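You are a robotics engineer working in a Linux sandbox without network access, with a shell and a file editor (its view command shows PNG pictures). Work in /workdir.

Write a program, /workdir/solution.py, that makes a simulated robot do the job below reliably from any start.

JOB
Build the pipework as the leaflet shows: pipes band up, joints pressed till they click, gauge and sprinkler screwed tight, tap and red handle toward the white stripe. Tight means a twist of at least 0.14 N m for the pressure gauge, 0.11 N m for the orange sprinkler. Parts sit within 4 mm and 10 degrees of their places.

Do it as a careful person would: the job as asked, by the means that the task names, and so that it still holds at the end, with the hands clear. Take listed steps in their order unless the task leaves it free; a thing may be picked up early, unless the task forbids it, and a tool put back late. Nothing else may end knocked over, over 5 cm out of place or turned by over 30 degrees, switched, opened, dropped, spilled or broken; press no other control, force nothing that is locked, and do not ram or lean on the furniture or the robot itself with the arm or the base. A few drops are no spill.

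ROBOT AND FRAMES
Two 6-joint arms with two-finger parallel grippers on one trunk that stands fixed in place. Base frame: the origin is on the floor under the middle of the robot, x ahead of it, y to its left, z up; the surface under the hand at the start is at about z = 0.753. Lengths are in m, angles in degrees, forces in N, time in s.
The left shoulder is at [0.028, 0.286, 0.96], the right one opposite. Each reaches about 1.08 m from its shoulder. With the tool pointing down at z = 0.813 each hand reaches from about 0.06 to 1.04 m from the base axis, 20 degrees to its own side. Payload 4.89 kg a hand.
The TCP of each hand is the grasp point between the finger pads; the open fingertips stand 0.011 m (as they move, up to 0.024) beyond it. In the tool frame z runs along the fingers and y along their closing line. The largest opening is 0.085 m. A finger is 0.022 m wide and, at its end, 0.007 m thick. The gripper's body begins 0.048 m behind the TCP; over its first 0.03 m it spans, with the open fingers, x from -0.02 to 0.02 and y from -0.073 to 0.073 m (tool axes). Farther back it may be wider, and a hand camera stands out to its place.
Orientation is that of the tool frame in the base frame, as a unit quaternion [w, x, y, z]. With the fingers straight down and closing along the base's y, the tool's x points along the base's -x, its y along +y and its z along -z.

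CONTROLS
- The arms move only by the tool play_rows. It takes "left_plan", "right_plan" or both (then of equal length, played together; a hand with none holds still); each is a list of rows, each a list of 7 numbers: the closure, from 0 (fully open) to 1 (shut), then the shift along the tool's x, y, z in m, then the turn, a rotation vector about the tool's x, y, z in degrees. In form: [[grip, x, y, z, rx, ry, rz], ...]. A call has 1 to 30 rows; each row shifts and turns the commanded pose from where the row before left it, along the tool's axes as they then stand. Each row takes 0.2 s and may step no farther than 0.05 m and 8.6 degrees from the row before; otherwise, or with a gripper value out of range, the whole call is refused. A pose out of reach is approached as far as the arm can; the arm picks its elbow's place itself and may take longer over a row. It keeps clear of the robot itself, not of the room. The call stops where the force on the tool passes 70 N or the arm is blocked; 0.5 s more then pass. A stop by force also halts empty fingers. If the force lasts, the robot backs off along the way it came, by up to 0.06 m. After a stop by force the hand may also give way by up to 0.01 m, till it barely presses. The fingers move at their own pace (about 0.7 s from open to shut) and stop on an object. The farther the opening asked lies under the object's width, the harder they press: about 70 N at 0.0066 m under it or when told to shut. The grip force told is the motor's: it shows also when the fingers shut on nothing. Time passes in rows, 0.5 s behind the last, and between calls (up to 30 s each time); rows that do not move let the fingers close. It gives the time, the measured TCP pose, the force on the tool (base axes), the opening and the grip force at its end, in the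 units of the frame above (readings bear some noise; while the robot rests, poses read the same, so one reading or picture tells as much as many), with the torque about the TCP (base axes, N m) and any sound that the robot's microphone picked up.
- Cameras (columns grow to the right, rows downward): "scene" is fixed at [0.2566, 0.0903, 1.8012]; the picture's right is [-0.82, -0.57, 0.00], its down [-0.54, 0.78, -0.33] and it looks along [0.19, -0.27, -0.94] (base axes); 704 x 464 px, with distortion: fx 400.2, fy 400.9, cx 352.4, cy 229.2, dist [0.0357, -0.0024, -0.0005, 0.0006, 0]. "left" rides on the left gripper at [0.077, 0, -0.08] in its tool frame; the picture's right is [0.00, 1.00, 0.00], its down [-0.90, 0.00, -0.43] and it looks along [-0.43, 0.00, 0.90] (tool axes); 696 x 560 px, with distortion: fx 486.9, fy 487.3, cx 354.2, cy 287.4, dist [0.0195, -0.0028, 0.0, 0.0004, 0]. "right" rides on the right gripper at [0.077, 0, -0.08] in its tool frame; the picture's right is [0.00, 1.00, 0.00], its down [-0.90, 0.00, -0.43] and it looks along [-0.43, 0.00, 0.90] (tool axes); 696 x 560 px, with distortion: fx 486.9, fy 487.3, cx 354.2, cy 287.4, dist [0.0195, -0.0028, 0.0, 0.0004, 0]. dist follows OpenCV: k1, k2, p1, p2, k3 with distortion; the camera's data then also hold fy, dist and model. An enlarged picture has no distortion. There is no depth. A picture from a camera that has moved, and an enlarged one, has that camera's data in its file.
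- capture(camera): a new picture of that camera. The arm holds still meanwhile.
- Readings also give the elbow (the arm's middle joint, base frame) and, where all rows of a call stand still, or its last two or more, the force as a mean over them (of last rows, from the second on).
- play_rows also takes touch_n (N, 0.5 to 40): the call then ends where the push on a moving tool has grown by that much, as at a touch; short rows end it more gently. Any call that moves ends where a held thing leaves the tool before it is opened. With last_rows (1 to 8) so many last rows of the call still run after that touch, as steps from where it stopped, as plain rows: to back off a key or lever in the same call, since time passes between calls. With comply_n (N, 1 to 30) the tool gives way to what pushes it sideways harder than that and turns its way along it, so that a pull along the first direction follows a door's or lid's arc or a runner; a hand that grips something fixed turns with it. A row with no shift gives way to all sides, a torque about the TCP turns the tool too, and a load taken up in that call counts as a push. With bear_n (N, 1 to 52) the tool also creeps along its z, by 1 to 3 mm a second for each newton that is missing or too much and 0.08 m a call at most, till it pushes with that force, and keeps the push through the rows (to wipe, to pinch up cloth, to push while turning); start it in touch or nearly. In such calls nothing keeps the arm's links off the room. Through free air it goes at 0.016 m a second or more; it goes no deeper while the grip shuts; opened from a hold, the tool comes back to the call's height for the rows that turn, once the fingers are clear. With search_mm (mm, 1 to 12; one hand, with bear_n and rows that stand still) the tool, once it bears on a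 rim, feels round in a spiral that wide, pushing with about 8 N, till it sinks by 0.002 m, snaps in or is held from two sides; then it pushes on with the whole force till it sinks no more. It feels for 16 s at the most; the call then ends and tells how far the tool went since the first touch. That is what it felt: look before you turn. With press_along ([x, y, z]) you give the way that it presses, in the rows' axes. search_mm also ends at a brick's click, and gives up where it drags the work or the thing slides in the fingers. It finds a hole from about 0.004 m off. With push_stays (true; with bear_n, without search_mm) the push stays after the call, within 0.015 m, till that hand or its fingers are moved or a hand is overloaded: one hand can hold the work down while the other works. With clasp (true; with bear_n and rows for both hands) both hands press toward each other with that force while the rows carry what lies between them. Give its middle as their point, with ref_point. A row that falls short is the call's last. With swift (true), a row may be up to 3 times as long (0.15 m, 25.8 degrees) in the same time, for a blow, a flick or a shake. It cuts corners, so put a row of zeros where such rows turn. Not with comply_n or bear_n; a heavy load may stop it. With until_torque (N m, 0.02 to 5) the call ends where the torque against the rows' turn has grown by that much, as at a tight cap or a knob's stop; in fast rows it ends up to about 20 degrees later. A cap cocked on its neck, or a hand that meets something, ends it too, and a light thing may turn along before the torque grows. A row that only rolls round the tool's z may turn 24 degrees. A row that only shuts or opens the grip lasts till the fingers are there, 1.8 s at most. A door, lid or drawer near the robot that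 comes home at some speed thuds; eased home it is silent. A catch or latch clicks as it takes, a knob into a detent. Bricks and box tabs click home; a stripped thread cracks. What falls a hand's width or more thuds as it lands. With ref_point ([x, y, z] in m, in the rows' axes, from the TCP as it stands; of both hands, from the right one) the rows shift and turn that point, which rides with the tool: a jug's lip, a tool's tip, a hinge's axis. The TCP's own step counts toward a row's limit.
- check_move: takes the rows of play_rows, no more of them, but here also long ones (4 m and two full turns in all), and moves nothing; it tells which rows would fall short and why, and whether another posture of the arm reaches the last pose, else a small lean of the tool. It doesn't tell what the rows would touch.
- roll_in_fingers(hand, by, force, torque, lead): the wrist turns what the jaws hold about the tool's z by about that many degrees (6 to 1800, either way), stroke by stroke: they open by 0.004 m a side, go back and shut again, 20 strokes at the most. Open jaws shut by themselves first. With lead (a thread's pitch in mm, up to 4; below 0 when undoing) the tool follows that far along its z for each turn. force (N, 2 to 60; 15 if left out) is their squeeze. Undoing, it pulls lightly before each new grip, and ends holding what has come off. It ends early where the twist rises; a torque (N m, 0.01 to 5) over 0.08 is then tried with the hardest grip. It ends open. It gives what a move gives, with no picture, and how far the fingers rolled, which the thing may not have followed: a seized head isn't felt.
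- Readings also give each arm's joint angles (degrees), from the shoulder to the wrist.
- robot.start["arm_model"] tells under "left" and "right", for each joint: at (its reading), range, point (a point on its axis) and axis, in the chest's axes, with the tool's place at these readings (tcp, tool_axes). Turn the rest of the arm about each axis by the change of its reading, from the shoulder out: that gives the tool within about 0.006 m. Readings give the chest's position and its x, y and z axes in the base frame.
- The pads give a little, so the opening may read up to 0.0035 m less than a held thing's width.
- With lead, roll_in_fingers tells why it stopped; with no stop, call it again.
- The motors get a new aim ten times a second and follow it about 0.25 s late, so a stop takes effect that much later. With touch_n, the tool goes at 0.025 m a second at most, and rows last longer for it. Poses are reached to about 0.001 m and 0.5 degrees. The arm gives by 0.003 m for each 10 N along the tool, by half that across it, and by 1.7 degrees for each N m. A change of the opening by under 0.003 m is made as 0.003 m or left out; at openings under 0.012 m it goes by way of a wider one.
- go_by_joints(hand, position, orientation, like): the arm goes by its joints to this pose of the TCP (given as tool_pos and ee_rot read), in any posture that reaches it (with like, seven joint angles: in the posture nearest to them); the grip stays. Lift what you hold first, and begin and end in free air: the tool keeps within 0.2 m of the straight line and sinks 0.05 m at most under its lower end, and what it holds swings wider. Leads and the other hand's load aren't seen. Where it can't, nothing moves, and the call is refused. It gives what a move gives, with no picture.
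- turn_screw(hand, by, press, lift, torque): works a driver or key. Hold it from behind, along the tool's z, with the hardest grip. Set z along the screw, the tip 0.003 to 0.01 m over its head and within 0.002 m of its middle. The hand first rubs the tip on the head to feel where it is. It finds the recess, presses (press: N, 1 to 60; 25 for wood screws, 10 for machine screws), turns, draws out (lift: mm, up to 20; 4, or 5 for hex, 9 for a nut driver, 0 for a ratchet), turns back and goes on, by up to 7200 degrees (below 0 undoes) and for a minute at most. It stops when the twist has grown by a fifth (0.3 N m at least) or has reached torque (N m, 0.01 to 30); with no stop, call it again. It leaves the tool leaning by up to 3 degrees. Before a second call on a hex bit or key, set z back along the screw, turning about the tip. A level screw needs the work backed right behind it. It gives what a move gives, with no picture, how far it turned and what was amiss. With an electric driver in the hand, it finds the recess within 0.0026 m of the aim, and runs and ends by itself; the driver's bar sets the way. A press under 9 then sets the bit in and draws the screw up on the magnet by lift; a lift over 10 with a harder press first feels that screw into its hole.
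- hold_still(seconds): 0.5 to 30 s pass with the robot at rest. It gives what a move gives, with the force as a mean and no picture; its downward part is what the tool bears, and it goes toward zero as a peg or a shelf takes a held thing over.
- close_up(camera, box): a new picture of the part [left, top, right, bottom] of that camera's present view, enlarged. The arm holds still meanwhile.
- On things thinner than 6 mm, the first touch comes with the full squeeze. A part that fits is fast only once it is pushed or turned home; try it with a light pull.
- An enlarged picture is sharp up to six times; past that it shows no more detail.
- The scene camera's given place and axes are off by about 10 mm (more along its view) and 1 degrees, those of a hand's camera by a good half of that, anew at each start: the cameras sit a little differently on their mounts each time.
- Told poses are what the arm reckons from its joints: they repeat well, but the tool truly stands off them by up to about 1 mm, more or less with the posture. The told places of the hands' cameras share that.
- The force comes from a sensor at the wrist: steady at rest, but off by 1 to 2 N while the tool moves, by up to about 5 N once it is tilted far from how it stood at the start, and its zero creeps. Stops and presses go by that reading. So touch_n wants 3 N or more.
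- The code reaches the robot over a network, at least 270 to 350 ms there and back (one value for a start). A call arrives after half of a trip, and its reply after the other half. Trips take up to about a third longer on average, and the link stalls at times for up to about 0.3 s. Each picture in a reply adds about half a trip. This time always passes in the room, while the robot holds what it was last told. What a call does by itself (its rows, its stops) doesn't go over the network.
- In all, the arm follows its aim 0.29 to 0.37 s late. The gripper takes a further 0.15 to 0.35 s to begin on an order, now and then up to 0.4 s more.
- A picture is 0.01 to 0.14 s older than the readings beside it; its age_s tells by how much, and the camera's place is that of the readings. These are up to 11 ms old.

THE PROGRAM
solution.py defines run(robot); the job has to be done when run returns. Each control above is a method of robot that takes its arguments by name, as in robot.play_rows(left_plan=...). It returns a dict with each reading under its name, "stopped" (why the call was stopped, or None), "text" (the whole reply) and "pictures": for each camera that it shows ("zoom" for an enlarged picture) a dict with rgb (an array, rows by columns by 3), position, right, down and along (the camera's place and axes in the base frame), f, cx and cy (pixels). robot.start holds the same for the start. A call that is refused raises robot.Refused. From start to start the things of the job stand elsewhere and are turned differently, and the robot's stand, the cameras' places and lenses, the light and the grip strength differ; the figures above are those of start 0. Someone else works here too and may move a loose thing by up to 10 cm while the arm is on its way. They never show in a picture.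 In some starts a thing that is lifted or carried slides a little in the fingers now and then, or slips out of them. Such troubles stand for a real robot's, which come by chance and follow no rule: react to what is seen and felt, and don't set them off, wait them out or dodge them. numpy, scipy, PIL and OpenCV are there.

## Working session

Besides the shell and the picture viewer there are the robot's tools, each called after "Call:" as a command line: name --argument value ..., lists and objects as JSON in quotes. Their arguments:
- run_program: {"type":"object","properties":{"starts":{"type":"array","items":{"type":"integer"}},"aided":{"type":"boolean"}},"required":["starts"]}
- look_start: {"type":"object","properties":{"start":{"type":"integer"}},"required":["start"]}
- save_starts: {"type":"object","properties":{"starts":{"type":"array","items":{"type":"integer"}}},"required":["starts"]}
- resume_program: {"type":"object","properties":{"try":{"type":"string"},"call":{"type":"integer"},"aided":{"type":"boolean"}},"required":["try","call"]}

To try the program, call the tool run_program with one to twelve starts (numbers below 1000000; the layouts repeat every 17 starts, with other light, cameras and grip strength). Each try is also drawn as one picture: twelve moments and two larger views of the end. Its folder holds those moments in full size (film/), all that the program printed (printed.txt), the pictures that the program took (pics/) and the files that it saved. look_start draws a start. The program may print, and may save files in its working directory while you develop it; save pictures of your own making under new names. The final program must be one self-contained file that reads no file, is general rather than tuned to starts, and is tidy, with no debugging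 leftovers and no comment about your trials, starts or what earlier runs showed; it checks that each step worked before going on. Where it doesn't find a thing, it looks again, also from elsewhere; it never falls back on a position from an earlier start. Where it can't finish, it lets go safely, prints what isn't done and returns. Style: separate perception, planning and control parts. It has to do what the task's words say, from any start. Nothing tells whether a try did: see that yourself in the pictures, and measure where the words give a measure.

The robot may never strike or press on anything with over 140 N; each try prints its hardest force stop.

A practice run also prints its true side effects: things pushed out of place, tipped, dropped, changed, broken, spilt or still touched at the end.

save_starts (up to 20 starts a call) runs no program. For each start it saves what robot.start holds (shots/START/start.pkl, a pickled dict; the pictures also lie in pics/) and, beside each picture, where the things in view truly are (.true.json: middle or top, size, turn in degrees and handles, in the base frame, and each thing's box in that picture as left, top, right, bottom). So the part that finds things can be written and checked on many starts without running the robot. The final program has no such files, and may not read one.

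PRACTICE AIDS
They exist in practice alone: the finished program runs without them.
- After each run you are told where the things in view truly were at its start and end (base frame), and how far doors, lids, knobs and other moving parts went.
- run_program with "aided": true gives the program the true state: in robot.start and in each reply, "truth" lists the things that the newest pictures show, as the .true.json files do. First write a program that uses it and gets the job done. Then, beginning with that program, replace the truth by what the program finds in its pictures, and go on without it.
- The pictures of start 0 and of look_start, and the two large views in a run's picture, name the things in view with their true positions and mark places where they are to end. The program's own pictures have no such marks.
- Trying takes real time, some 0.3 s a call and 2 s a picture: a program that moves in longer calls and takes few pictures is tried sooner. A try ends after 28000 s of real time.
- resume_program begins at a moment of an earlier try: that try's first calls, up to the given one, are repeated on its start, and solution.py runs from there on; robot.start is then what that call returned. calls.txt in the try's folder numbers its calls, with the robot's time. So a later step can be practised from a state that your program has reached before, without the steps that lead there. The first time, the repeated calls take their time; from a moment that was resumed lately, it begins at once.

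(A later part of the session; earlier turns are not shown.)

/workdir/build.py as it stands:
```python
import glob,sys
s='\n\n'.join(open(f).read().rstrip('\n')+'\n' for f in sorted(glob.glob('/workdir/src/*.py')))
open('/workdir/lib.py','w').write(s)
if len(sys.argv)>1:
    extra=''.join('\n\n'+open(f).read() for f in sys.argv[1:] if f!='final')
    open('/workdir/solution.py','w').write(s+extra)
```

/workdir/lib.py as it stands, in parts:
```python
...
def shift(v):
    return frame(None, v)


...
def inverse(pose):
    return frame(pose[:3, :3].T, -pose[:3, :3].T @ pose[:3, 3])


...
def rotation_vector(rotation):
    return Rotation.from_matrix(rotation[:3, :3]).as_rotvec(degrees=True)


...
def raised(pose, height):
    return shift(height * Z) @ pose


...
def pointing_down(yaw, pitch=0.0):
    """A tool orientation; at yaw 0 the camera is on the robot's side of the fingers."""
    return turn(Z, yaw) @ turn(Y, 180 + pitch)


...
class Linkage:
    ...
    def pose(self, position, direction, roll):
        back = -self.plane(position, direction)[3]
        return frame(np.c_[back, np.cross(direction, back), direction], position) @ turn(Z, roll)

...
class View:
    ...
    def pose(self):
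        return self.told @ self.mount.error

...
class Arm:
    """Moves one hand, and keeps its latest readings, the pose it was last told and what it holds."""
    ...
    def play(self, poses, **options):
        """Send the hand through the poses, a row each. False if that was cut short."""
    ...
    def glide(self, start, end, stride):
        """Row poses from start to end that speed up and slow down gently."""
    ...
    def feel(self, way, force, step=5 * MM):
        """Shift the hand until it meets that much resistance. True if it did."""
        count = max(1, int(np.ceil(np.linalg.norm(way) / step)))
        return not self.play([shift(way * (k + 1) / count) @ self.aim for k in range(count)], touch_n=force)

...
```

```bash
cd /workdir && cat exp.py && ls runs | tail -8 && for r in runs/016* runs/017*; do echo $r; cat $r/printed.txt | cut -c1-400; done
```

```text
def run(robot):
    a=Arm(robot,'left');a.want_opening(a.opening)
    def st(tag):
        r=robot.capture(camera='left');T={t['name']:t for t in r['truth']}
        print(tag,[(T[n]['yaw'],T[n]['centre'][2]) for n in ('pipe header','pressure gauge','orange sprinkler') if n in T])
    st('before')
    for k in range(2):
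        r=robot.roll_in_fingers(hand='left',by=1800,force=10,torque=0.06,lead=1.8);a.read(r);print(r['t'],r['text'].split('\n')[0][:50],r['text'][-250:].split('\n')[-2:],r['stopped'],r['left_joint angles'][6]);st('rolled')
        if r['stopped']: break
    a.aim=a.pose;a.set_opening(0);out=[]
    for k in range(14):
        r=robot.play_rows(left_plan=[[1,0,0,0,0,0,2]]*2);out.append((r['left_wrist_torque'][2],r.get('heard','')))
        if abs(r['left_wrist_torque'][2])>.45: break
    print(out);st('after')
013_start9
014_start11
014_start2
014_start4
015_start11
015_start2
016_start11
017_start11
runs/016_start11
before [(153.0, 0.785), (168.0, 0.901), (-81.0, 0.768)]
667.0 t: 667.0 ['strokes: 8', 'stopped: the twist at the wrist rose to the torque asked for'] the twist at the wrist rose to the torque asked for 27.3
rolled [(153.0, 0.785), (-51.0, 0.896), (-81.0, 0.768)]
[(0.11, ''), (0.16, ''), (0.2, ''), (0.22, ''), (0.22, ''), (0.65, '')]
after [(153.0, 0.785), (-73.0, 0.896), (-81.0, 0.768)]
runs/017_start11
before [(141.0, 0.785), (-84.0, 0.896), (148.0, 1.004)]
954.3 t: 954.3 ['fingers rolled: 940.0', 'strokes: 6'] None -154.1
rolled [(141.0, 0.785), (-84.0, 0.896), (-73.0, 0.999)]
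976.4 t: 976.4 ['strokes: 2', 'stopped: the twist at the wrist rose to the torque asked for'] the twist at the wrist rose to the torque asked for 19.4
rolled [(141.0, 0.785), (-84.0, 0.896), (-82.0, 0.999)]
[(0.12, ''), (0.13, ''), (0.18, ''), (0.2, ''), (0.2, ''), (0.79, '')]
after [(141.0, 0.785), (-84.0, 0.896), (-103.0, 0.999)]
```

```bash
cd /workdir && W=200 ./lg 015_start2 0 130
```

```text
 1 3 . r 11 [368.8 -314.2 1200] j6 -1 w85.1 F [0 0 0] T [0.03 0.02 -0.01] 
 2 5 . l 6 [561.3 400.3 1196.9] j6 -11 w85.1 F [0 1 0] T [-0.11 0.02 0.05] 
 4 8 . l 9 [561.8 149.1 1197.2] j6 13 w85.1 F [0 1 0] T [-0.15 -0.02 0.07] 
 6 12 . l 12 [381.1 471.0 1201.0] j6 -1 w85.1 F [0 0 0] T [0.02 0 0] 
 7 15 . r 6 [510.7 -249.4 1196.7] j6 4 w85.1 F [-1 0 -1] T [0.02 -0.08 -0.02] 
 9 18 . r 7 [561.3 -49.8 1197.5] j6 21 w85.1 F [0 -1 -1] T [0.06 0 -0.02] 
 10 18 set_bounds [601 -536 749] -81 d0.290
 11 24 . r 5 [515.7 44.7 1097.6] j6 27 w85.1 F [0 0 -1] T [0.02 0.01 -0.01] 
 12 24 find_fixture header True 0.48 [479.6 51.8 777.8] t0 err[-2.4 -2.2 -9.2] T0
 13 30 . r 19 [492.4 120 963.9] j6 141 w85.1 F [0 0 0] T [0.05 -0.02 0.01] 
 15 36 . r 21 [414.7 27.9 963.7] j6 19 w85.1 F [1 0 0] T [-0.02 0.09 -0.01] 
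 17 42 . r 21 [533.0 8.7 963.3] j6 -112 w85.1 F [0 0 0] T [-0.02 -0.03 -0.01] 
 19 45 . r 9 [538.0 -219.6 1089.4] j6 -102 w85.1 F [0 -1 -1] T [0.03 0 0] 
 20 45 find_fixture fittings board True 0.50 [561.6 -249.2 774.7] t0 err[6.6 -0.2 -6.3] T0
 21 48 . r 7 [545.8 -329.5 1029.0] j6 -105 w85.1 F [0 0 0] T [-0.07 0 0.01] 
 23 55 . r 28 [490.5 -178.5 1028.9] j6 74 w85.1 F [0 0 0] T [0.02 -0.07 0] 
 24 55 set_bounds [593 -566 755] -83 d0.320
 24 55 find_in_holders valve True 0.47 [611.7 -170.1 799.0] t0 err[0.7 0.9 -1.0] T0
 24 55 find_in_holders socket False 0 
 24 55 find_in_holders reducer False 0 
 24 55 find_in_holders cap True 0.54 [467.0 -188.8 779.3] t0 err[0 1.2 -0.7] T0
 24 55 find_in_holders gauge True 0.55 [541.5 -179.4 786.5] t0 err[0.5 0.6 -0.5] T0
 24 55 find_in_holders sprinkler False 0 
 24 55 find_in_holders tap True 0.45 [599.8 -307.6 819.5] t1 err[-0.2 0.4 -1.5] T1
 24 55 find_loose socket False 0.27 
 24 55 find_loose reducer True 0.59 [496.3 -243.3 779.9] t95 err[0.3 0.7 -0.1] T97
 24 55 find_loose sprinkler True 0.49 [500.7 -347.8 785.4] t1 err[-0.3 1.2 0.4] T0
 24 55 settle_in right mount [-2.7 -0.3 -10.5 -0.3 0.8 0.5] header [481.4 55.1 788.2] t0 err[-0.6 1.1 1.2] T0 77.4
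 25 70 . r 11 [385.1 -426.0 1199.7] j6 -2 w85.1 F [0 0 0] T [-0.01 -0.01 -0.01] 
 26 74 . l 15 [515.1 43.1 1100.8] j6 5 w85.1 F [0 1 0] T [-0.18 0.03 0.13] 
 27 74 find_fixture header True 0.50 [473.4 53.0 786.4] t0 err[-8.6 -1.0 -0.6] T0
 28 81 . l 22 [526.0 97.7 972.5] j6 -121 w85.1 F [0 0 0] T [0.05 -0.02 0.02] 
 30 86 . l 21 [409.1 75.4 971.8] j6 9 w85.1 F [0 0 -1] T [0.05 0.03 0] 
 32 92 . l 21 [485.3 -13.6 972.5] j6 134 w85.1 F [0 0 0] T [0.02 0.05 0.02] 
 34 96 . l 13 [432.7 382.8 1079.2] j6 109 w85.1 F [0 -2 -1] T [0.30 -0.07 0.05] 
 35 96 find_fixture pipe board True 0.66 [478.5 364.0 766.1] t0 err[8.5 -1.0 -2.9] T0
 36 100 . l 7 [490 293.0 1020.5] j6 119 w85.1 F [0 0 0] T [-0.02 0.04 0] 
 38 107 . l 28 [385.6 416.6 1019.9] j6 -64 w85.1 F [0 -1 0] T [0.12 -0.04 -0.02] 
 39 107 find_in_holders red pipe True 0.49 [454.6 280.5 806.8] t0 err[-0.4 0.5 -0.2] T0
 39 107 find_in_holders blue pipe True 0.50 [545.0 323.7 801.8] t0 err[0 0.7 -0.2] T0
 39 107 find_in_holders green pipe True 0.48 [484.7 450.1 821.9] t0 err[-0.3 0.1 -0.1] T0
 39 107 find_in_holders black pipe True 0.53 [424.4 343.9 814.3] t0 err[0.4 0.9 0.3] T0
 39 107 find_in_holders yellow pipe True 0.41 [394.5 407.0 796.8] t0 err[0.5 0 -0.2] T0
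 39 107 find_in_holders riser True 0.21 [514.8 386.8 804.3] t0 err[-0.2 0.8 0.3] T0
 39 107 settle_in left mount [3.4 5.6 -2.9 -0.3 0.1 0.2] header [482.1 54.5 789.0] t0 err[0.1 0.5 2.0] T0 77.6
 39 107 pick red pipe left merit 7.0 slant 0 w 21.6 open 36
 40 112 . l 7 [453.4 280.5 881.7] j6 -64 w36.1 F [0 0 0] T [0.02 0.04 0] 
 41 112 confirm red pipe True 0.60 [454.7 280 806.8] t0 err[-0.3 0 -0.2] T0
 42 114 . l 2 [454.9 280.2 876.1] j6 -63 w36.1 F [0 0 0] T [0.05 0.01 0] 
 43 115 . l 2 [455.0 280.2 876.1] j6 -64 w36.1 F [0 -1 0] T [0.09 0.05 0] 
 44 118 . l 7 {touch_n: 6} [454.9 279.6 841.5] j6 -64 w36.1 F [0 0 0] T [0.11 0.06 0] 
 45 120 . l 2 [454.8 279.7 841.6] j6 -64 w21.3 F [0 0 0] T [0.06 0.06 0] 
 46 122 . l 4 [454.7 279.8 870] j6 -64 w21.3 F [0 0 -1] T [0.12 0 -0.02] 
 46 122 put_on red pipe home tcp z 875.3
 47 125 . l 13 [457.6 -56.0 913.3] j6 -65 w21.3 F [0 0 0] T [0.05 0.02 -0.01] 
 48 125 in hand red pipe 0.50 mid[-0.4 -0.6 0.8] foot[0 -0.7 0.8] rot[0.1 0.5 0] [457.0 -55.8 877.8] t1 err[-1.0 -0.8 -0.2] T0
 48 125 confirm header True 0.61 [481.7 54.5 789.0] t0 err[-0.3 0.5 2.0] T0
 48 125 sight_base [0 0 0 0 0 0]
 49 128 . l 3 [459.0 -55.4 899.8] j6 -65 w21.3 F [0 0 0] T [0.05 0.03 0] 
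 50 129 . l 2 [457.9 -55.5 898.7] j6 -65 w21.3 F [0 0 0] T [0.06 0.04 0] 
 51 132 . l 9 {touch_n: 10} [458.2 -55.6 876.7] j6 -65 w21.3 F [-1 0 6] T [0.15 0.07 0] 
 52 134 . l 10 {bear_n: 52} [458.0 -56.1 875.5] j6 -65 w21.3 F [-10 6 52] T [0.49 0.41 0.02] snap 
 53 136 . l 3 [457.8 -55.9 875.5] j6 -65 w21.3 F [4 -6 8] T [0.16 -0.03 -0.01] 
 54 138 . l 3 [457.8 -55.9 875.5] j6 -65 w21.3 F [2 -3 2] T [0.06 -0.06 -0.02] 
 55 139 . l 3 [457.8 -56.0 875.5] j6 -65 w21.3 F [3 0 2] T [0.08 -0.11 -0.02] 
 56 141 . l 2 [457.5 -55.9 874.5] j6 -65 w35.6 F [0 0 0] T [0.09 0.03 0.01] 
 57 143 . l 5 [457.2 -55.7 914.2] j6 -65 w35.6 F [0 0 -1] T [0.05 0 -0.01] 
 58 143 confirm red pipe True 0.59 [457.7 -55.9 841.5] t0 err[-0.3 0.1 0.5] T0
 58 143 build red pipe misfit [0.6 0.9 0.1]
 58 143 pick blue pipe left merit 7.0 slant 0 w 21.6 open 36
 59 148 . l 18 [543.2 324.5 871.0] j6 -69 w35.6 F [0 0 0] T [0.05 -0.02 -0.01] 
 60 148 confirm blue pipe True 0.64 [545.2 322.9 801.9] t0 err[0.2 -0.1 -0.1] T0
 61 150 . l 2 [545.4 323.0 865.9] j6 -69 w35.6 F [0 0 0] T [0.07 -0.01 0] 
 62 152 . l 2 [545.4 323.0 865.9] j6 -69 w35.6 F [0 0 0] T [0.06 0.04 0.01] 
 63 154 . l 7 {touch_n: 6} [545.4 322.8 832.0] j6 -69 w35.6 F [0 0 0] T [0.04 0.01 0.01] 
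 64 156 . l 2 [545.4 322.8 831.9] j6 -69 w21.3 F [0 0 0] T [0.05 0.05 0.01] 
 65 158 . l 4 [545.3 323.0 859.9] j6 -69 w21.3 F [0 0 0] T [0.06 0.04 -0.02] 
 65 158 put_on blue pipe home tcp z 865.6
 66 161 . l 12 [473.5 16.6 904.8] j6 -71 w21.3 F [-1 0 -1] T [0.04 -0.04 0] 
 67 161 in hand blue pipe 0.53 mid[0.4 -0.1 0] foot[0.6 -0.1 0] rot[0 0.4 0] [473.6 17.3 874.7] t0 err[-0.4 0.3 0.7] T0
 67 161 confirm header True 0.61 [481.9 54.4 789.0] t0 err[-0.1 0.4 2.0] T0
 67 161 sight_base [0 0 0 0 0 0]
 68 163 . l 3 [474.0 18.1 888.3] j6 -71 w21.3 F [0 0 0] T [0.05 -0.02 0.01] 
 69 165 . l 2 [473.5 17.0 888.5] j6 -72 w21.3 F [0 0 0] T [0.02 0.04 0.01] 
 70 166 . l 9 {touch_n: 10} [474.2 16.7 882.6] j6 -72 w21.3 F [0 0 1] T [0.06 0 -0.01] STOP5 touch 
 71 170 . l 4 {bear_n: 20, search_mm: 4} [474.4 16.4 867.4] j6 -71 w21.3 F [0 0 2] T [0.02 0.06 -0.01] STOP4 it sank and bears again, or is held from two sides; the commanded pose is now the measured 
 72 173 . l 10 {bear_n: 52} [474.5 17.1 866.2] j6 -72 w21.3 F [-10 8 52] T [0.26 0.45 -0.05] snap 
 73 175 . l 3 [474.2 17.4 866.2] j6 -72 w21.3 F [1 -2 7] T [0 -0.03 -0.01] 
 74 176 . l 3 [474.1 17.3 866.2] j6 -71 w21.3 F [2 -1 2] T [0 -0.16 -0.01] 
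 75 178 . l 2 [473.0 17.1 865.3] j6 -72 w35.6 F [0 0 0] T [0.05 0.03 0] 
 76 180 . l 5 [472.6 17.2 905.1] j6 -72 w35.6 F [0 0 0] T [0.03 0.02 0] 
 77 180 confirm blue pipe True 0.61 [474.0 18.0 837.3] t0 err[0 0 1.3] T0
 77 180 build blue pipe misfit [0.3 1.7 0]
 77 180 pick green pipe left merit 7.0 slant 0 w 21.6 open 36
 78 185 . l 18 [484.4 449.9 914.1] j6 -72 w35.6 F [0 0 0] T [0.06 0.02 -0.01] 
 79 185 confirm green pipe True 0.62 [484.7 449.7 821.9] t0 err[-0.3 -0.3 -0.1] T0
 80 187 . l 2 [485.3 449.8 906.1] j6 -72 w35.6 F [0 0 0] T [0.04 0.05 -0.01] 
 81 189 . l 2 [484.3 449.8 906.2] j6 -72 w35.6 F [0 0 0] T [0.06 0.04 0.02] 
 82 191 . l 7 {touch_n: 6} [485.3 449.5 871.3] j6 -72 w35.6 F [0 0 0] T [0.03 0.05 -0.01] 
 83 193 . l 2 [485.3 449.4 870.3] j6 -72 w22.1 F [0 0 0] T [0.05 0 -0.01] 
 84 195 . l 3 [485.6 449.5 897.6] j6 -72 w22.1 F [0 0 0] T [0.07 0.07 0] 
 84 195 put_on green pipe home tcp z 904.0
 85 199 . l 17 [489.4 89.9 945.4] j6 -64 w22.1 F [0 0 -1] T [0 0.04 0] 
 86 199 in hand green pipe 0.50 mid[-0.3 -0.4 0.3] foot[0.3 -0.2 0.3] rot[-0.1 0.6 0] [488.9 89.8 896.7] t0 err[-0.1 -0.2 -0.3] T0
 86 199 confirm header True 0.59 [481.8 54.7 789.0] t0 err[-0.2 0.7 2.0] T0
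 86 199 sight_base [0 0 0 0 0 0]
 87 201 . l 3 [491.1 92.0 927.2] j6 -65 w22.1 F [0 0 0] T [0.02 0.08 0.01] 
 88 203 . l 2 [489.7 91.0 927.6] j6 -64 w22.1 F [0 0 0] T [-0.01 0.07 0.01] 
 89 205 . l 9 {touch_n: 10} [490.7 91.7 905.4] j6 -64 w22.1 F [-1 0 5] T [0.14 0.16 0.01] 
 90 208 . l 10 {bear_n: 52} [490.1 90.8 904.4] j6 -64 w22.1 F [-10 6 54] T [0.37 0.58 -0.01] snap 
 91 210 . l 3 [489.8 91.1 904.4] j6 -64 w22.1 F [2 -4 5] T [0.30 0.12 0.01] 
 92 211 . l 3 [489.8 91.1 904.4] j6 -64 w22.1 F [3 -4 2] T [0.28 0.09 0.01] 
 93 213 . l 3 [489.9 91.1 904.4] j6 -64 w22.1 F [1 -1 0] T [0.20 0.04 0.01] 
 94 215 . l 2 [490 91.1 904.4] j6 -64 w36.1 F [0 0 0] T [0.04 0.12 0] 
 95 217 . l 5 [490 91.4 945.8] j6 -64 w36.1 F [0 0 0] T [0.05 0.05 -0.02] 
 96 217 confirm green pipe True 0.57 [490 91.1 856.7] t0 err[0 0.1 0.7] T0
 96 217 build green pipe misfit [0.4 1.2 0.2]
 96 217 pick black pipe left merit 7.0 slant 0 w 21.6 open 36
 97 221 . l 14 [425.5 344.4 896.9] j6 -59 w36.1 F [0 -1 0] T [0.07 0.07 0.01] 
 98 221 confirm black pipe True 0.68 [424.6 343.5 814.4] t0 err[0.6 0.5 0.4] T0
 99 223 . l 2 [424.4 343.2 890.6] j6 -59 w36.1 F [0 -1 0] T [0.12 0.07 0] 
100 224 . l 2 [425.2 343.0 891.2] j6 -58 w36.1 F [0 -1 0] T [0.11 0.06 0.01] 
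101 227 . l 7 {touch_n: 6} [424.6 343.9 855.9] j6 -59 w36.1 F [0 1 0] T [0.03 0 0.02] 
102 229 . l 2 [424.8 343.9 856.1] j6 -59 w22.1 F [0 1 1] T [0.02 -0.01 0.02] 
103 230 . l 3 [424.9 345.0 883.3] j6 -59 w22.1 F [0 1 -1] T [0.02 0.03 0] 
103 230 put_on black pipe home tcp z 889.8
104 233 . l 9 [506.6 164.6 931.3] j6 -58 w22.1 F [0 0 0] T [0.04 0.06 0] 
105 233 in hand black pipe 0.54 mid[-0.6 0.2 0.1] foot[-0.1 0.2 0.1] rot[0 0.5 0] [506.5 163.6 889.5] t0 err[0.5 -0.4 -0.5] T1
105 233 confirm header True 0.66 [482.1 54.4 789.0] t0 err[0.1 0.4 2.0] T0
105 233 sight_base [0 0 0 0 0 0]
106 236 . l 3 [505.6 165.8 912.8] j6 -58 w22.1 F [0 0 0] T [0.03 0.03 0.01] 
107 237 . l 2 [506.6 165.8 912.9] j6 -58 w22.1 F [0 1 0] T [0.01 0.01 0] 
108 240 . l 9 {touch_n: 10} [506.6 165.4 891.0] j6 -58 w22.1 F [-1 0 6] T [0.04 0.07 0] 
109 243 . l 10 {bear_n: 52} [506.7 164.6 889.7] j6 -58 w22.1 F [-10 4 52] T [0.28 0.57 0] snap 
110 244 . l 3 [506.0 164.9 889.8] j6 -58 w22.1 F [2 -3 4] T [0.18 -0.01 0.01] 
111 246 . l 3 [506.0 164.8 889.8] j6 -58 w22.1 F [3 0 2] T [0.13 -0.02 0.01] 
112 248 . l 2 [505.1 165.0 888.8] j6 -58 w36.1 F [0 0 0] T [0.02 0.05 0.01] 
113 249 . l 5 [505.0 166.0 929.4] j6 -58 w36.1 F [0 0 0] T [0.02 0.09 0] 
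114 249 confirm black pipe True 0.58 [506.2 164.2 849.2] t0 err[0.2 0.2 1.2] T0
114 249 build black pipe misfit [0.1 1.2 0.1]
114 249 search socket
114 249 take_stock [532 -249 775]
115 255 . l 21 [380.5 472.0 1198.8] j6 -1 w36.1 F [0 0 0] T [0.03 0.07 -0.01] 
116 259 . r 14 [541.6 -194.5 1046.9] j6 108 w85.1 F [0 0 1] T [0.02 -0.07 -0.01] 
118 264 . r 18 [475.1 -248.7 1046.5] j6 5 w85.1 F [0 0 0] T [-0.02 -0.05 -0.01] 
120 271 . r 25 [575.0 -285.3 1047.4] j6 -139 w85.1 F [0 0 0] T [-0.02 -0.07 -0.02] 
121 271 confirm fittings board True 0.60 [555.2 -247.8 779.6] t0 err[0.2 1.2 -1.4] T0
121 271 confirm valve True 0.51 [611.8 -169.9 798.9] t0 err[0.8 1.1 -1.1] T0
121 271 confirm reducer True 0.55 [496.3 -242.9 779.7] t94 err[0.3 1.1 -0.3] T97
121 271 confirm cap True 0.57 [467.0 -188.7 780] t0 err[0 1.3 0] T0
121 271 confirm gauge True 0.57 [541.7 -179.1 786.7] t1 err[0.7 0.9 -0.3] T0
121 271 confirm sprinkler True 0.44 [500.8 -347.8 784.9] t0 err[-0.2 1.2 -0.1] T0
121 271 confirm tap True 0.49 [599.9 -307.7 818.7] t1 err[-0.1 0.3 -2.3] T1
121 271 find_in_holders socket False 0 
121 271 find_loose socket True 0.32 [629.9 -238.1 784.1] t0 err[-0.1 0.9 -1.9] T0
121 271 pick valve right merit 6.3 slant 0 w 28.9 open 43
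122 280 . r 23 [621.8 -168.9 863.7] j6 3 w43.1 F [0 0 0] T [-0.02 -0.06 0] 
123 280 confirm valve True 0.61 [611.3 -169.6 798.9] t0 err[0.3 1.4 -1.1] T0
124 282 . r 2 [619.5 -168.7 858.4] j6 4 w43.1 F [0 0 0] T [-0.03 -0.02 0] 
125 283 . r 2 [620.6 -167.8 858.6] j6 4 w43.1 F [0 0 0] T [0 -0.04 0] 
126 285 . r 5 {touch_n: 6} [620.8 -168.7 837.1] j6 4 w43.1 F [0 0 0] T [-0.01 -0.04 -0.01] 
127 287 . r 2 [620.7 -168.4 837.4] j6 4 w28.0 F [0 0 0] T [-0.03 -0.05 0] 
128 289 . r 4 [621.1 -168.4 865.6] j6 4 w28.0 F [0 0 -1] T [-0.04 -0.12 -0.02] 
128 289 put_on valve home tcp z 932.1
129 296 . r 30 [461.0 -58.7 972.6] j6 -137 w28.0 F [0 0 -1] T [0.02 0.01 -0.01] 
130 297 . r 2 [456.5 -56.4 972.5] j6 -140 w28.0 F [0 0 0] T [-0.02 -0.02 -0.01] 
```

```bash
cd /workdir && cat > exp.py <<'E'
def run(robot):
    a=Arm(robot,'left');rng=np.random.default_rng(1)
    def go(T,stride=.048,extra=1):
        a.play(a.glide(a.aim,T,stride)+[T]*extra)
        print(np.round((a.pose[:3,3]-T[:3,3])*1e3,1),np.round(rotation_vector(a.pose@inverse(T)),1),end=' | ')
    for k in range(7):
        T=shift([rng.uniform(.4,.75),rng.uniform(0.05,.45),1.12])@pointing_down(rng.uniform(-120,120))
        go(T);go(T)
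        for j in range(3): T=raised(T,-.006);go(T,.01)
        a.feel(-.02*Z,6);print('feel',np.round((a.pose[:3,3]-a.aim[:3,3])*1e3,1))
    print(robot.play_rows(left_plan=[[0]*7])['text'])
E
python3 build.py exp.py
```

```text
(no output)
```

Call:
run_program --starts '[2]' --aided true

```text
start 2: the program ran to its end; ended at 73 s after 43 calls; force stops 0; side effects: none; picture: runs/018_start2/film.png
truly, at the start (base frame, m): pipe header middle [0.482, 0.054, 0.787], turned 78.0 degrees; red-banded pipe middle [0.455, 0.28, 0.807], turned -65.0 degrees; white stop valve middle [0.611, -0.171, 0.8], turned -82.0 degrees; yellow-banded pipe middle [0.394, 0.407, 0.797], turned -65.0 degrees; elbow tap middle [0.6, -0.308, 0.821], turned -82.0 degrees; blue-banded pipe middle [0.545, 0.323, 0.802], turned -65.0 degrees; threaded socket middle [0.63, -0.239, 0.786], turned -82.0 degrees; pressure gauge middle [0.541, -0.18, 0.787], turned -82.0 degrees; green-banded pipe middle [0.485, 0.45, 0.822], turned -65.0 degrees; white reducer middle [0.496, -0.244, 0.78], turned 165.0 degrees; thin riser pipe middle [0.515, 0.386, 0.804], turned -65.0 degrees; orange sprinkler middle [0.501, -0.349, 0.785], turned 157.0 degrees; black-banded pipe middle [0.424, 0.343, 0.814], turned -65.0 degrees; pipe end cap middle [0.467, -0.19, 0.78], turned -82.0 degrees; pipe board middle [0.47, 0.365, 0.769], turned -65.0 degrees; fittings board middle [0.555, -0.249, 0.781], turned -82.0 degrees
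truly, at the end (base frame, m): pipe header middle [0.482, 0.054, 0.787], turned 78.0 degrees; red-banded pipe middle [0.455, 0.28, 0.807], turned -65.0 degrees; white stop valve middle [0.611, -0.171, 0.8], turned -82.0 degrees; yellow-banded pipe middle [0.394, 0.407, 0.797], turned -65.0 degrees; elbow tap middle [0.6, -0.308, 0.821], turned -82.0 degrees; blue-banded pipe middle [0.545, 0.323, 0.802], turned -65.0 degrees; threaded socket middle [0.63, -0.239, 0.786], turned -82.0 degrees; pressure gauge middle [0.541, -0.18, 0.787], turned -82.0 degrees; green-banded pipe middle [0.485, 0.45, 0.822], turned -65.0 degrees; white reducer middle [0.496, -0.244, 0.78], turned 165.0 degrees; thin riser pipe middle [0.515, 0.386, 0.804], turned -65.0 degrees; orange sprinkler middle [0.501, -0.349, 0.785], turned 157.0 degrees; black-banded pipe middle [0.424, 0.343, 0.814], turned -65.0 degrees; pipe end cap middle [0.467, -0.19, 0.78], turned -82.0 degrees; fittings board middle [0.555, -0.249, 0.781], turned -82.0 degrees; pipework leaflet middle [0.824, 0.103, 0.888], turned -74.0 degrees
[-0.4 -0.1  0.2] [-0.1 -0.2  0.2] | [-0.4 -0.2  0.1] [-0.1 -0.2  0.3] | [-0.3 -0.1  0.5] [-0.1 -0.2  0.3] | [-0.4 -0.1  0. ] [-0.1 -0.2  0.3] | [-0.6  0.   0.1] [-0.1 -0.2  0.3] | feel [-0.5 -0.1 -0.4]
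[-0.4 -0.4  0.1] [ 0.1 -0.1  0.1] | [-0.3 -0.2  0.1] [ 0.1 -0.1  0.1] | [-0.1 -0.1  0.3] [ 0.1 -0.1  0.1] | [-0.4 -0.2 -0.5] [ 0.1 -0.1  0.1] | [-0.3 -0.2  0.2] [ 0.1 -0.1  0.1] | feel [-0.4 -0.2  0.2]
[ 0.1  0.2 -0.3] [-0.1 -0.   0. ] | [ 0.1  0.2 -0.3] [-0.1 -0.   0. ] | [-0.2  0.2 -0.2] [-0.1 -0.   0. ] | [ 0.   0.1 -0.4] [-0.1 -0.   0. ] | [ 0.   0.1 -0.1] [-0.1 -0.   0. ] | feel [0.4 0.2 0.1]
[-0.4 -0.4 -0.8] [ 0.  -0.1  0. ] | [-0.1 -0.4 -0.8] [0.1 0.  0. ] | [ 0.3 -0.4 -0.5] [0.1 0.  0. ] | [-0.2 -0.4 -0.3] [0.1 0.  0. ] | [ 0.3 -0.3  0. ] [0.1 0.  0. ] | feel [-0.2 -0.6 -0.1]
[-0.4 -0.2 -0.8] [0.  0.1 0.1] | [-0.5 -0.2 -0.7] [0.2 0.1 0.1] | [-0.4  0.  -0.1] [0.  0.1 0.1] | [-0.3 -0.1 -0.3] [0.2 0.1 0.1] | [-0.4 -0.2  0. ] [0.  0.1 0.1] | feel [-0.  -0.3  0.2]
[-0.9 -0.4  0.1] [0.  0.1 0.3] | [-0.9 -0.2  0.1] [0.  0.1 0.3] | [-0.3 -0.4  0. ] [0.  0.1 0.3] | [-0.4  0.3  0.2] [0.  0.1 0.3] | [-0.  -0.  -0.3] [0.  0.1 0.3] | feel [-0.  -0.  -0.6]
[-0.5  0.3 -0.6] [-0.1 -0.1 -0.1] | [-0.4  0.4 -0.5] [-0.1 -0.1 -0.1] | [-0.6  0.3  0.2] [-0.1 -0.1 -0.1] | [-0.4  0.1 -0.4] [-0.1 -0.1 -0.1] | [-0.3  0.3 -0.3] [-0.1 -0.1 -0.1] | feel [-0.4  0.2  0. ]
t: 73.2
left_tool_pos: [0.4708, 0.1551, 1.0821]
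left_ee_rot: [0.0, -0.5, 0.866, -0.001]
left_force: [0.0, -0.1, 0.1]
left_mean force: [0.14, -0.11, 0.11]
left_wrist_torque: [0.02, 0.01, 0.01]
left_width: 0.0851
left_finger_force: 0.0
left_joint angles: [16.9, -2.4, 0.0, 101.2, 99.0, 89.9, 76.9]
left_elbow: [0.041, 0.4181, 1.385]
right_tool_pos: [0.6014, -0.1245, 1.0322]
right_ee_rot: [0.0, 0.001, 1.0, 0.0]
right_force: [-0.5, -0.1, 0.3]
right_mean force: [-0.41, 0.18, 0.03]
right_wrist_torque: [0.0, -0.08, -0.01]
right_width: 0.0851
right_finger_force: 0.1
right_joint angles: [16.1, 16.6, 0.0, 87.2, 103.8, 90.0, 16.2]
right_elbow: [0.1749, -0.3801, 1.3669]
left joints allow a turn about the tool's z of: [250.0, -90.0]
chest position: [-0.0, -0.0001, 0.96]
chest axes: [[1.0, 0.0, 0.0], [0.0, 1.0, 0.0], [0.0, 0.0, 1.0]]
```

```bash
cd /workdir && W=150 ./lg 015_start11 262 330 q
```

```text
267 570 tighten gauge left
271 581 confirm gauge True 0.73 [657.1 83.2 901.7] t1 err[-1.9 -0.8 0.7] T0
277 668 confirm gauge True 0.80 [658.7 83.5 895.5] t0 err[-0.3 -0.5 -0.5] T0
277 668 build gauge misfit [1.0 0.4 0.2]
277 668 pick yellow pipe left merit 7.0 slant 0 w 21.6 open 36
279 674 confirm yellow pipe True 0.47 [464.6 440.9 794.0] t0 err[-0.4 -0.1 0] T0
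284 683 put_on yellow pipe home tcp z 959.1
286 688 in hand yellow pipe 0.42 mid[-0.6 0.5 1.6] foot[-0.5 0.4 1.6] rot[0.2 0.1 0] [726.0 48.8 971.3] t0 err[0 -1.2 -1.7] T0
286 688 confirm header False 0.10 [625.0 101.9 786.4] t0 err[-5.0 -6.1 1.4] T0
286 688 sight_base None
286 688 recover SETBACK the valve is not where it was
287 690 take_stock [725 49 1028]
293 707 confirm header False 0.07 [625.0 101.9 786.4] t0 err[-5.0 -6.1 1.4] T0
295 710 find_fixture header False 0.09 [625.0 101.9 786.4] t0 err[-5.0 -6.1 1.4] T0
295 710 put_on yellow pipe home tcp z 960.7
297 714 in hand yellow pipe 0.49 mid[-0.4 0.1 0.6] foot[-0.2 0 0.6] rot[0.3 0.3 0] [723.6 49.4 973.4] t0 err[-1.4 -0.6 -1.6] T0
297 714 confirm header False 0.07 [625.0 101.9 786.4] t0 err[-5.0 -6.1 1.4] T0
297 714 sight_base None
297 714 recover SETBACK the valve is not where it was
298 716 take_stock [725 48 1031]
304 727 confirm header False 0.08 [625.0 101.9 786.4] t0 err[-5.0 -6.1 1.4] T0
306 730 find_fixture header True 0.34 [629.5 107.4 785.2] t0 err[-0.5 -0.6 0.2] T0
306 730 confirm header True 0.48 [629.5 107.0 785.7] t0 err[-0.5 -1.0 0.7] T0
306 730 put_on yellow pipe home tcp z 960.6
308 733 in hand yellow pipe 0.44 mid[0.6 -0.4 2.6] foot[0.4 -0.4 2.6] rot[0 -0.3 0] [716.0 36.0 971.2] t0 err[0 -1.0 -0.8] T1
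308 733 confirm header True 0.62 [629.3 107.1 785.7] t0 err[-0.7 -0.9 0.7] T0
308 733 sight_base [-0.1 -0.6 0 0 0 -1.1]
318 751 confirm yellow pipe True 0.48 [716.9 34.7 934.0] t1 err[-0.1 -1.3 0] T1
318 751 build yellow pipe misfit [1.3 0.6 0.5]
318 751 pick riser left merit 7.0 slant 0 w 15.6 open 30
320 756 confirm riser True 0.60 [582.3 407.3 801.5] t0 err[0.3 -0.7 -0.5] T0
325 766 put_on riser home tcp z 987.7
327 770 in hand riser 0.53 mid[-0.7 -0.1 0.8] foot[-0.3 -0.2 0.8] rot[0.1 0.6 0] [599.2 130.4 992.8] t1 err[0.2 -0.6 -1.2] T0
327 770 confirm header True 0.62 [629.4 107.2 785.7] t0 err[-0.6 -0.8 0.7] T0
327 770 sight_base [-0.3 -0.3 0 0 0 0]
```

```bash
cd /workdir && cat meas.py | head -70; cat data.py; sed -n 1,60p refine.py
```

```text
from lib import *
import pickle
View.rgb=property(lambda v:np.clip(np.exp(v.tone)-40,0,255).astype(np.uint8),lambda v,x:None)
def campose(p): 
    u,_,vt=np.linalg.svd(np.array([p['right'],p['down'],p['along']]).T); return frame(u@vt,p['position'])
def proj(p,P,corr=np.eye(4)):
    q=apply(inverse(campose(p)@corr),P);x=q[...,0]/q[...,2];y=q[...,1]/q[...,2]
    k1,k2,p1,p2,k3=p.get('dist',np.zeros(5));r2=x*x+y*y;g=1+k1*r2+k2*r2*r2
    return np.stack([p['cx']+p['f']*(x*g+2*p1*x*y+p2*(r2+2*x*x)),p['cy']+p.get('fy',p['f'])*(y*g+p1*(r2+2*y*y)+2*p2*x*y)],-1)
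def rect(p,o,a,b,ra,rb,sc,corr=np.eye(4),g=10,gam=.7):
    A,B=np.meshgrid(np.arange(ra[0],ra[1],1/sc),np.arange(rb[1],rb[0],-1/sc))
    uv=proj(p,np.array(o)+MM*(A[...,None]*a+B[...,None]*b),corr).astype(np.float32)
    im=cv2.remap(p['rgb'][...,::-1].copy(),uv[...,0],uv[...,1],cv2.INTER_CUBIC);im=(255*(im/255.)**gam).astype(np.uint8)
    ov=im.copy()
    for x in range(int(np.ceil(ra[0]/g))*g,int(ra[1]),g):
        c=int((x-ra[0])*sc);cv2.line(ov,(c,0),(c,9999),(0,255,255) if x else (0,0,255),1)
    for y in range(int(np.ceil(rb[0]/g))*g,int(rb[1]),g):
        c=int((rb[1]-y)*sc);cv2.line(ov,(0,c),(9999,c),(0,255,255) if y else (0,0,255),1)
    im=cv2.addWeighted(im,.7,ov,.3,0)
    for x in range(int(np.ceil(ra[0]/g))*g,int(ra[1]),g): cv2.putText(im,str(x),(int((x-ra[0])*sc)+1,10),0,.35,(255,0,255),1)
    for y in range(int(np.ceil(rb[0]/g))*g,int(rb[1]),g): cv2.putText(im,str(y),(0,int((rb[1]-y)*sc)-1),0,.35,(255,0,255),1)
    return im
def tile(ims,cols):
    rows=[]
    for k in range(0,len(ims),cols):
        r=ims[k:k+cols];h=max(i.shape[0] for i in r)
        rows.append(np.hstack([np.pad(i,((0,h-i.shape[0]),(0,2),(0,0))) for i in r]))
    w=max(r.shape[1] for r in rows)
    return np.vstack([np.pad(r,((0,2),(0,w-r.shape[1]),(0,0))) for r in rows])
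def truthof(s):
    import json
    T={}
    for c in ['scene','left','right']:
        for t in json.load(open(f'/workdir/shots/{s}/pics/000_{c}.true.json'))['things']: T[t['name']]=t
    return T
def draw(v,things,sc=1,crop=None,others=None):
    im=cv2.resize((255*(v.rgb[...,::-1]/255.)**.75).astype(np.uint8),None,fx=sc,fy=sc,interpolation=cv2.INTER_CUBIC)
    for t in things:
        o=v.outline(t,[x for x in things if x is not t] if others is None else others)
        for u in v.project(apply(t.pose,o[:,0])): cv2.circle(im,tuple(int(k) for k in np.round(((u+.5)*sc-.5)*4)),3,(255,0,255),-1,cv2.LINE_AA,2)
    if crop is not None:
        u=(v.project(crop[0])*sc).astype(int);h=crop[1]
        im=np.pad(im,((h,h),(h,h),(0,0)));u=np.clip(u,0,np.array(im.shape[1::-1])-2*h);im=im[u[1]:u[1]+2*h,u[0]:u[0]+2*h]
    return im
def cost(t,views,others=()):
    e=[];
    for v in views:
        o=v.outline(t,others)
        if len(o)>5:
            _,_,off,cl,sc=edge_equations(v,t,o,1*MM);e.append(cl*np.exp(-(off/1.0)**2))
    return np.concatenate(e).mean()
from meas import *
import glob
STARTS=[0,1,2,20,4,5,6,7,8,9,10,11,12,13,14,15,16]
def load(s):
    d=glob.glob(f'/workdir/runs/01[23]_start{s}')[0]
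    LOG,T,start=pickle.load(open(d+'/log.pkl','rb'))
    M={'left':Mount(),'right':Mount()}
    V=[]
    for e in LOG:
        v=View(e['pic'],M[e['side']],e['tool'],e['w']);v.tag=e['tag'];v.side=e['side'];V.append(v)
    return V,T,start
def tpose(t,z=None): return shift([*t['centre'][:2],t['foot_top_z'][0] if z is None else z])@turn(Z,t['yaw'])
def fixtures(T): return [Thing(n,s,tpose(T[n])) for n,s in (('pipe header',HEADER),('pipe board',PIPE_BOARD),('fittings board',FITTINGS_BOARD))]
def p6(E): return np.round(np.r_[E[:3,3]/MM,rotation_vector(E)],2)
np.set_printoptions(suppress=True,linewidth=200,precision=3)
def shapes():
    import lib
    return {'red-banded pipe':pipe_shape(80,'red'),'blue-banded pipe':pipe_shape(70,'blue'),'green-banded pipe':pipe_shape(110,'green'),'black-banded pipe':pipe_shape(95,'black'),'yellow-banded pipe':pipe_shape(60,'yellow'),
 'thin riser pipe':RISER,'white stop valve':VALVE,'elbow tap':TAP,'pressure gauge':GAUGE,'pipe end cap':CAP,'threaded socket':SOCKET,'white reducer':REDUCER,'orange sprinkler':SPRINKLER}
SH=shapes()
def tthing(t):
    sh=SH[t['name']];R=turn(Z,t['yaw'])@turn(X,t['tilt'] if t['tilt']>3 else 0)
    return Thing(t['name'],sh,shift(t['centre'])@R@shift(-sh.middle))
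def loadcal(s):
    V,T,st=load(s);C=pickle.load(open('/workdir/cal.pkl','rb'))[s]
    for v in V: v.mount.error=C[v.side]
    H,PB,FB=fixtures(T)
    return V,T,[H.at(C['H']),PB.at(C['PB']),FB.at(C['FB'])]
from data import *
import scipy.linalg as sl
def eqs(view,thing,others,variants,reach):
    eye=apply(inverse(thing.pose),view.eye);step=.7*thing.shape.step
    allr=lambda sh: np.concatenate([s.edges(eye,step) for s in sh.solids])
    rows=allr(thing.shape);P=rows[:,0]+.5*MM*rows[:,2]
    ok=~thing.shape.hides(P,eye);ok[ok]=view.sees(apply(thing.pose,P[ok]),others)
    if ok.sum()<6: return None
    a,b,off,cl,sc=edge_equations(view,thing,rows[ok,:2],reach*MM)
    J=[]
    for sh in variants:
        if sh is None: J.append(np.zeros(ok.sum()));continue
        r=allr(sh)
        if r.shape!=rows.shape: return None
        d=(r[ok,0]-rows[ok,0])@thing.pose[:3,:3].T/0.001
        if np.abs(d).max()>0.02: return None
        J.append((a[:,:3]*d).sum(1))
    return a,b,np.array(J).T,off,cl,sc
def refine(fns,params,sets,rounds=(3,2,1.5,1,1,.7,.7),mounts=True,verbose=True):
    """fns: name->fn(**params[name]); sets: list of dict(things,views,others,stiff)"""
    keys=[(n,k) for n in params for k in params[n]]
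    for reach in rounds:
        base={n:fns[n](**params[n]) for n in params}
        var={(n,k):fns[n](**{**params[n],k:params[n][k]+0.001}) for n,k in keys}
        S=np.eye(len(keys))*5.;g=np.zeros(len(keys));back=[];q=[]
        for st in sets:
            th=st['things']=[Thing(t.name,base.get(t.name,t.shape),t.pose) for t in st['things']];c=len(th);terms=[]
            for k,t in enumerate(th):
                for v in st['views']:
                    e=eqs(v,t,th[:k]+th[k+1:]+st.get('others',[]),[var[key] if key[0]==t.name else None for key in keys],reach)
                    if e: terms.append((np.c_[np.kron(np.eye(c)[k],e[0]),e[1]],*e[2:]))
            A,B,off,cl,sc=(np.concatenate(x) for x in zip(*terms))
            w=cl/(1+(off/sc)**2);q.append((cl*np.exp(-off**2)).mean())
            K=sl.block_diag(*[st.get('stiff',STANDING)/10]*c,leeway(4,4,.5,.5)*(1 if mounts else 1e12))
            Ai=np.linalg.inv((A.T*w)@A+K);AB=(A.T*w)@B;Ao=(A.T*w)@off
            S+=(B.T*w)@B-AB.T@Ai@AB;g+=(B.T*w)@off-AB.T@Ai@Ao;back.append((Ai,AB,Ao))
        d=np.linalg.solve(S,g)
        for (n,k),x in zip(keys,d): params[n][k]=round(params[n][k]+x,3)+.00013
        for st,(Ai,AB,Ao) in zip(sets,back):
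            step=Ai@(Ao-AB@d)
            st['things']=[t.at(nudge(o,t.middle)@t.pose) for t,o in zip(st['things'],step.reshape(-1,6))]
            if mounts: m=st['views'][0].mount;m.error=m.error@nudge(step[-6:],np.zeros(3))
    sd=np.sqrt(np.diag(np.linalg.inv(S)))
    for n in params: print(n,' '.join(f'{k}={params[n][k]:.2f}({sd[keys.index((n,k))]:.2f})' for k in params[n]))
    print('quality',np.round(q,2))
    return params
```

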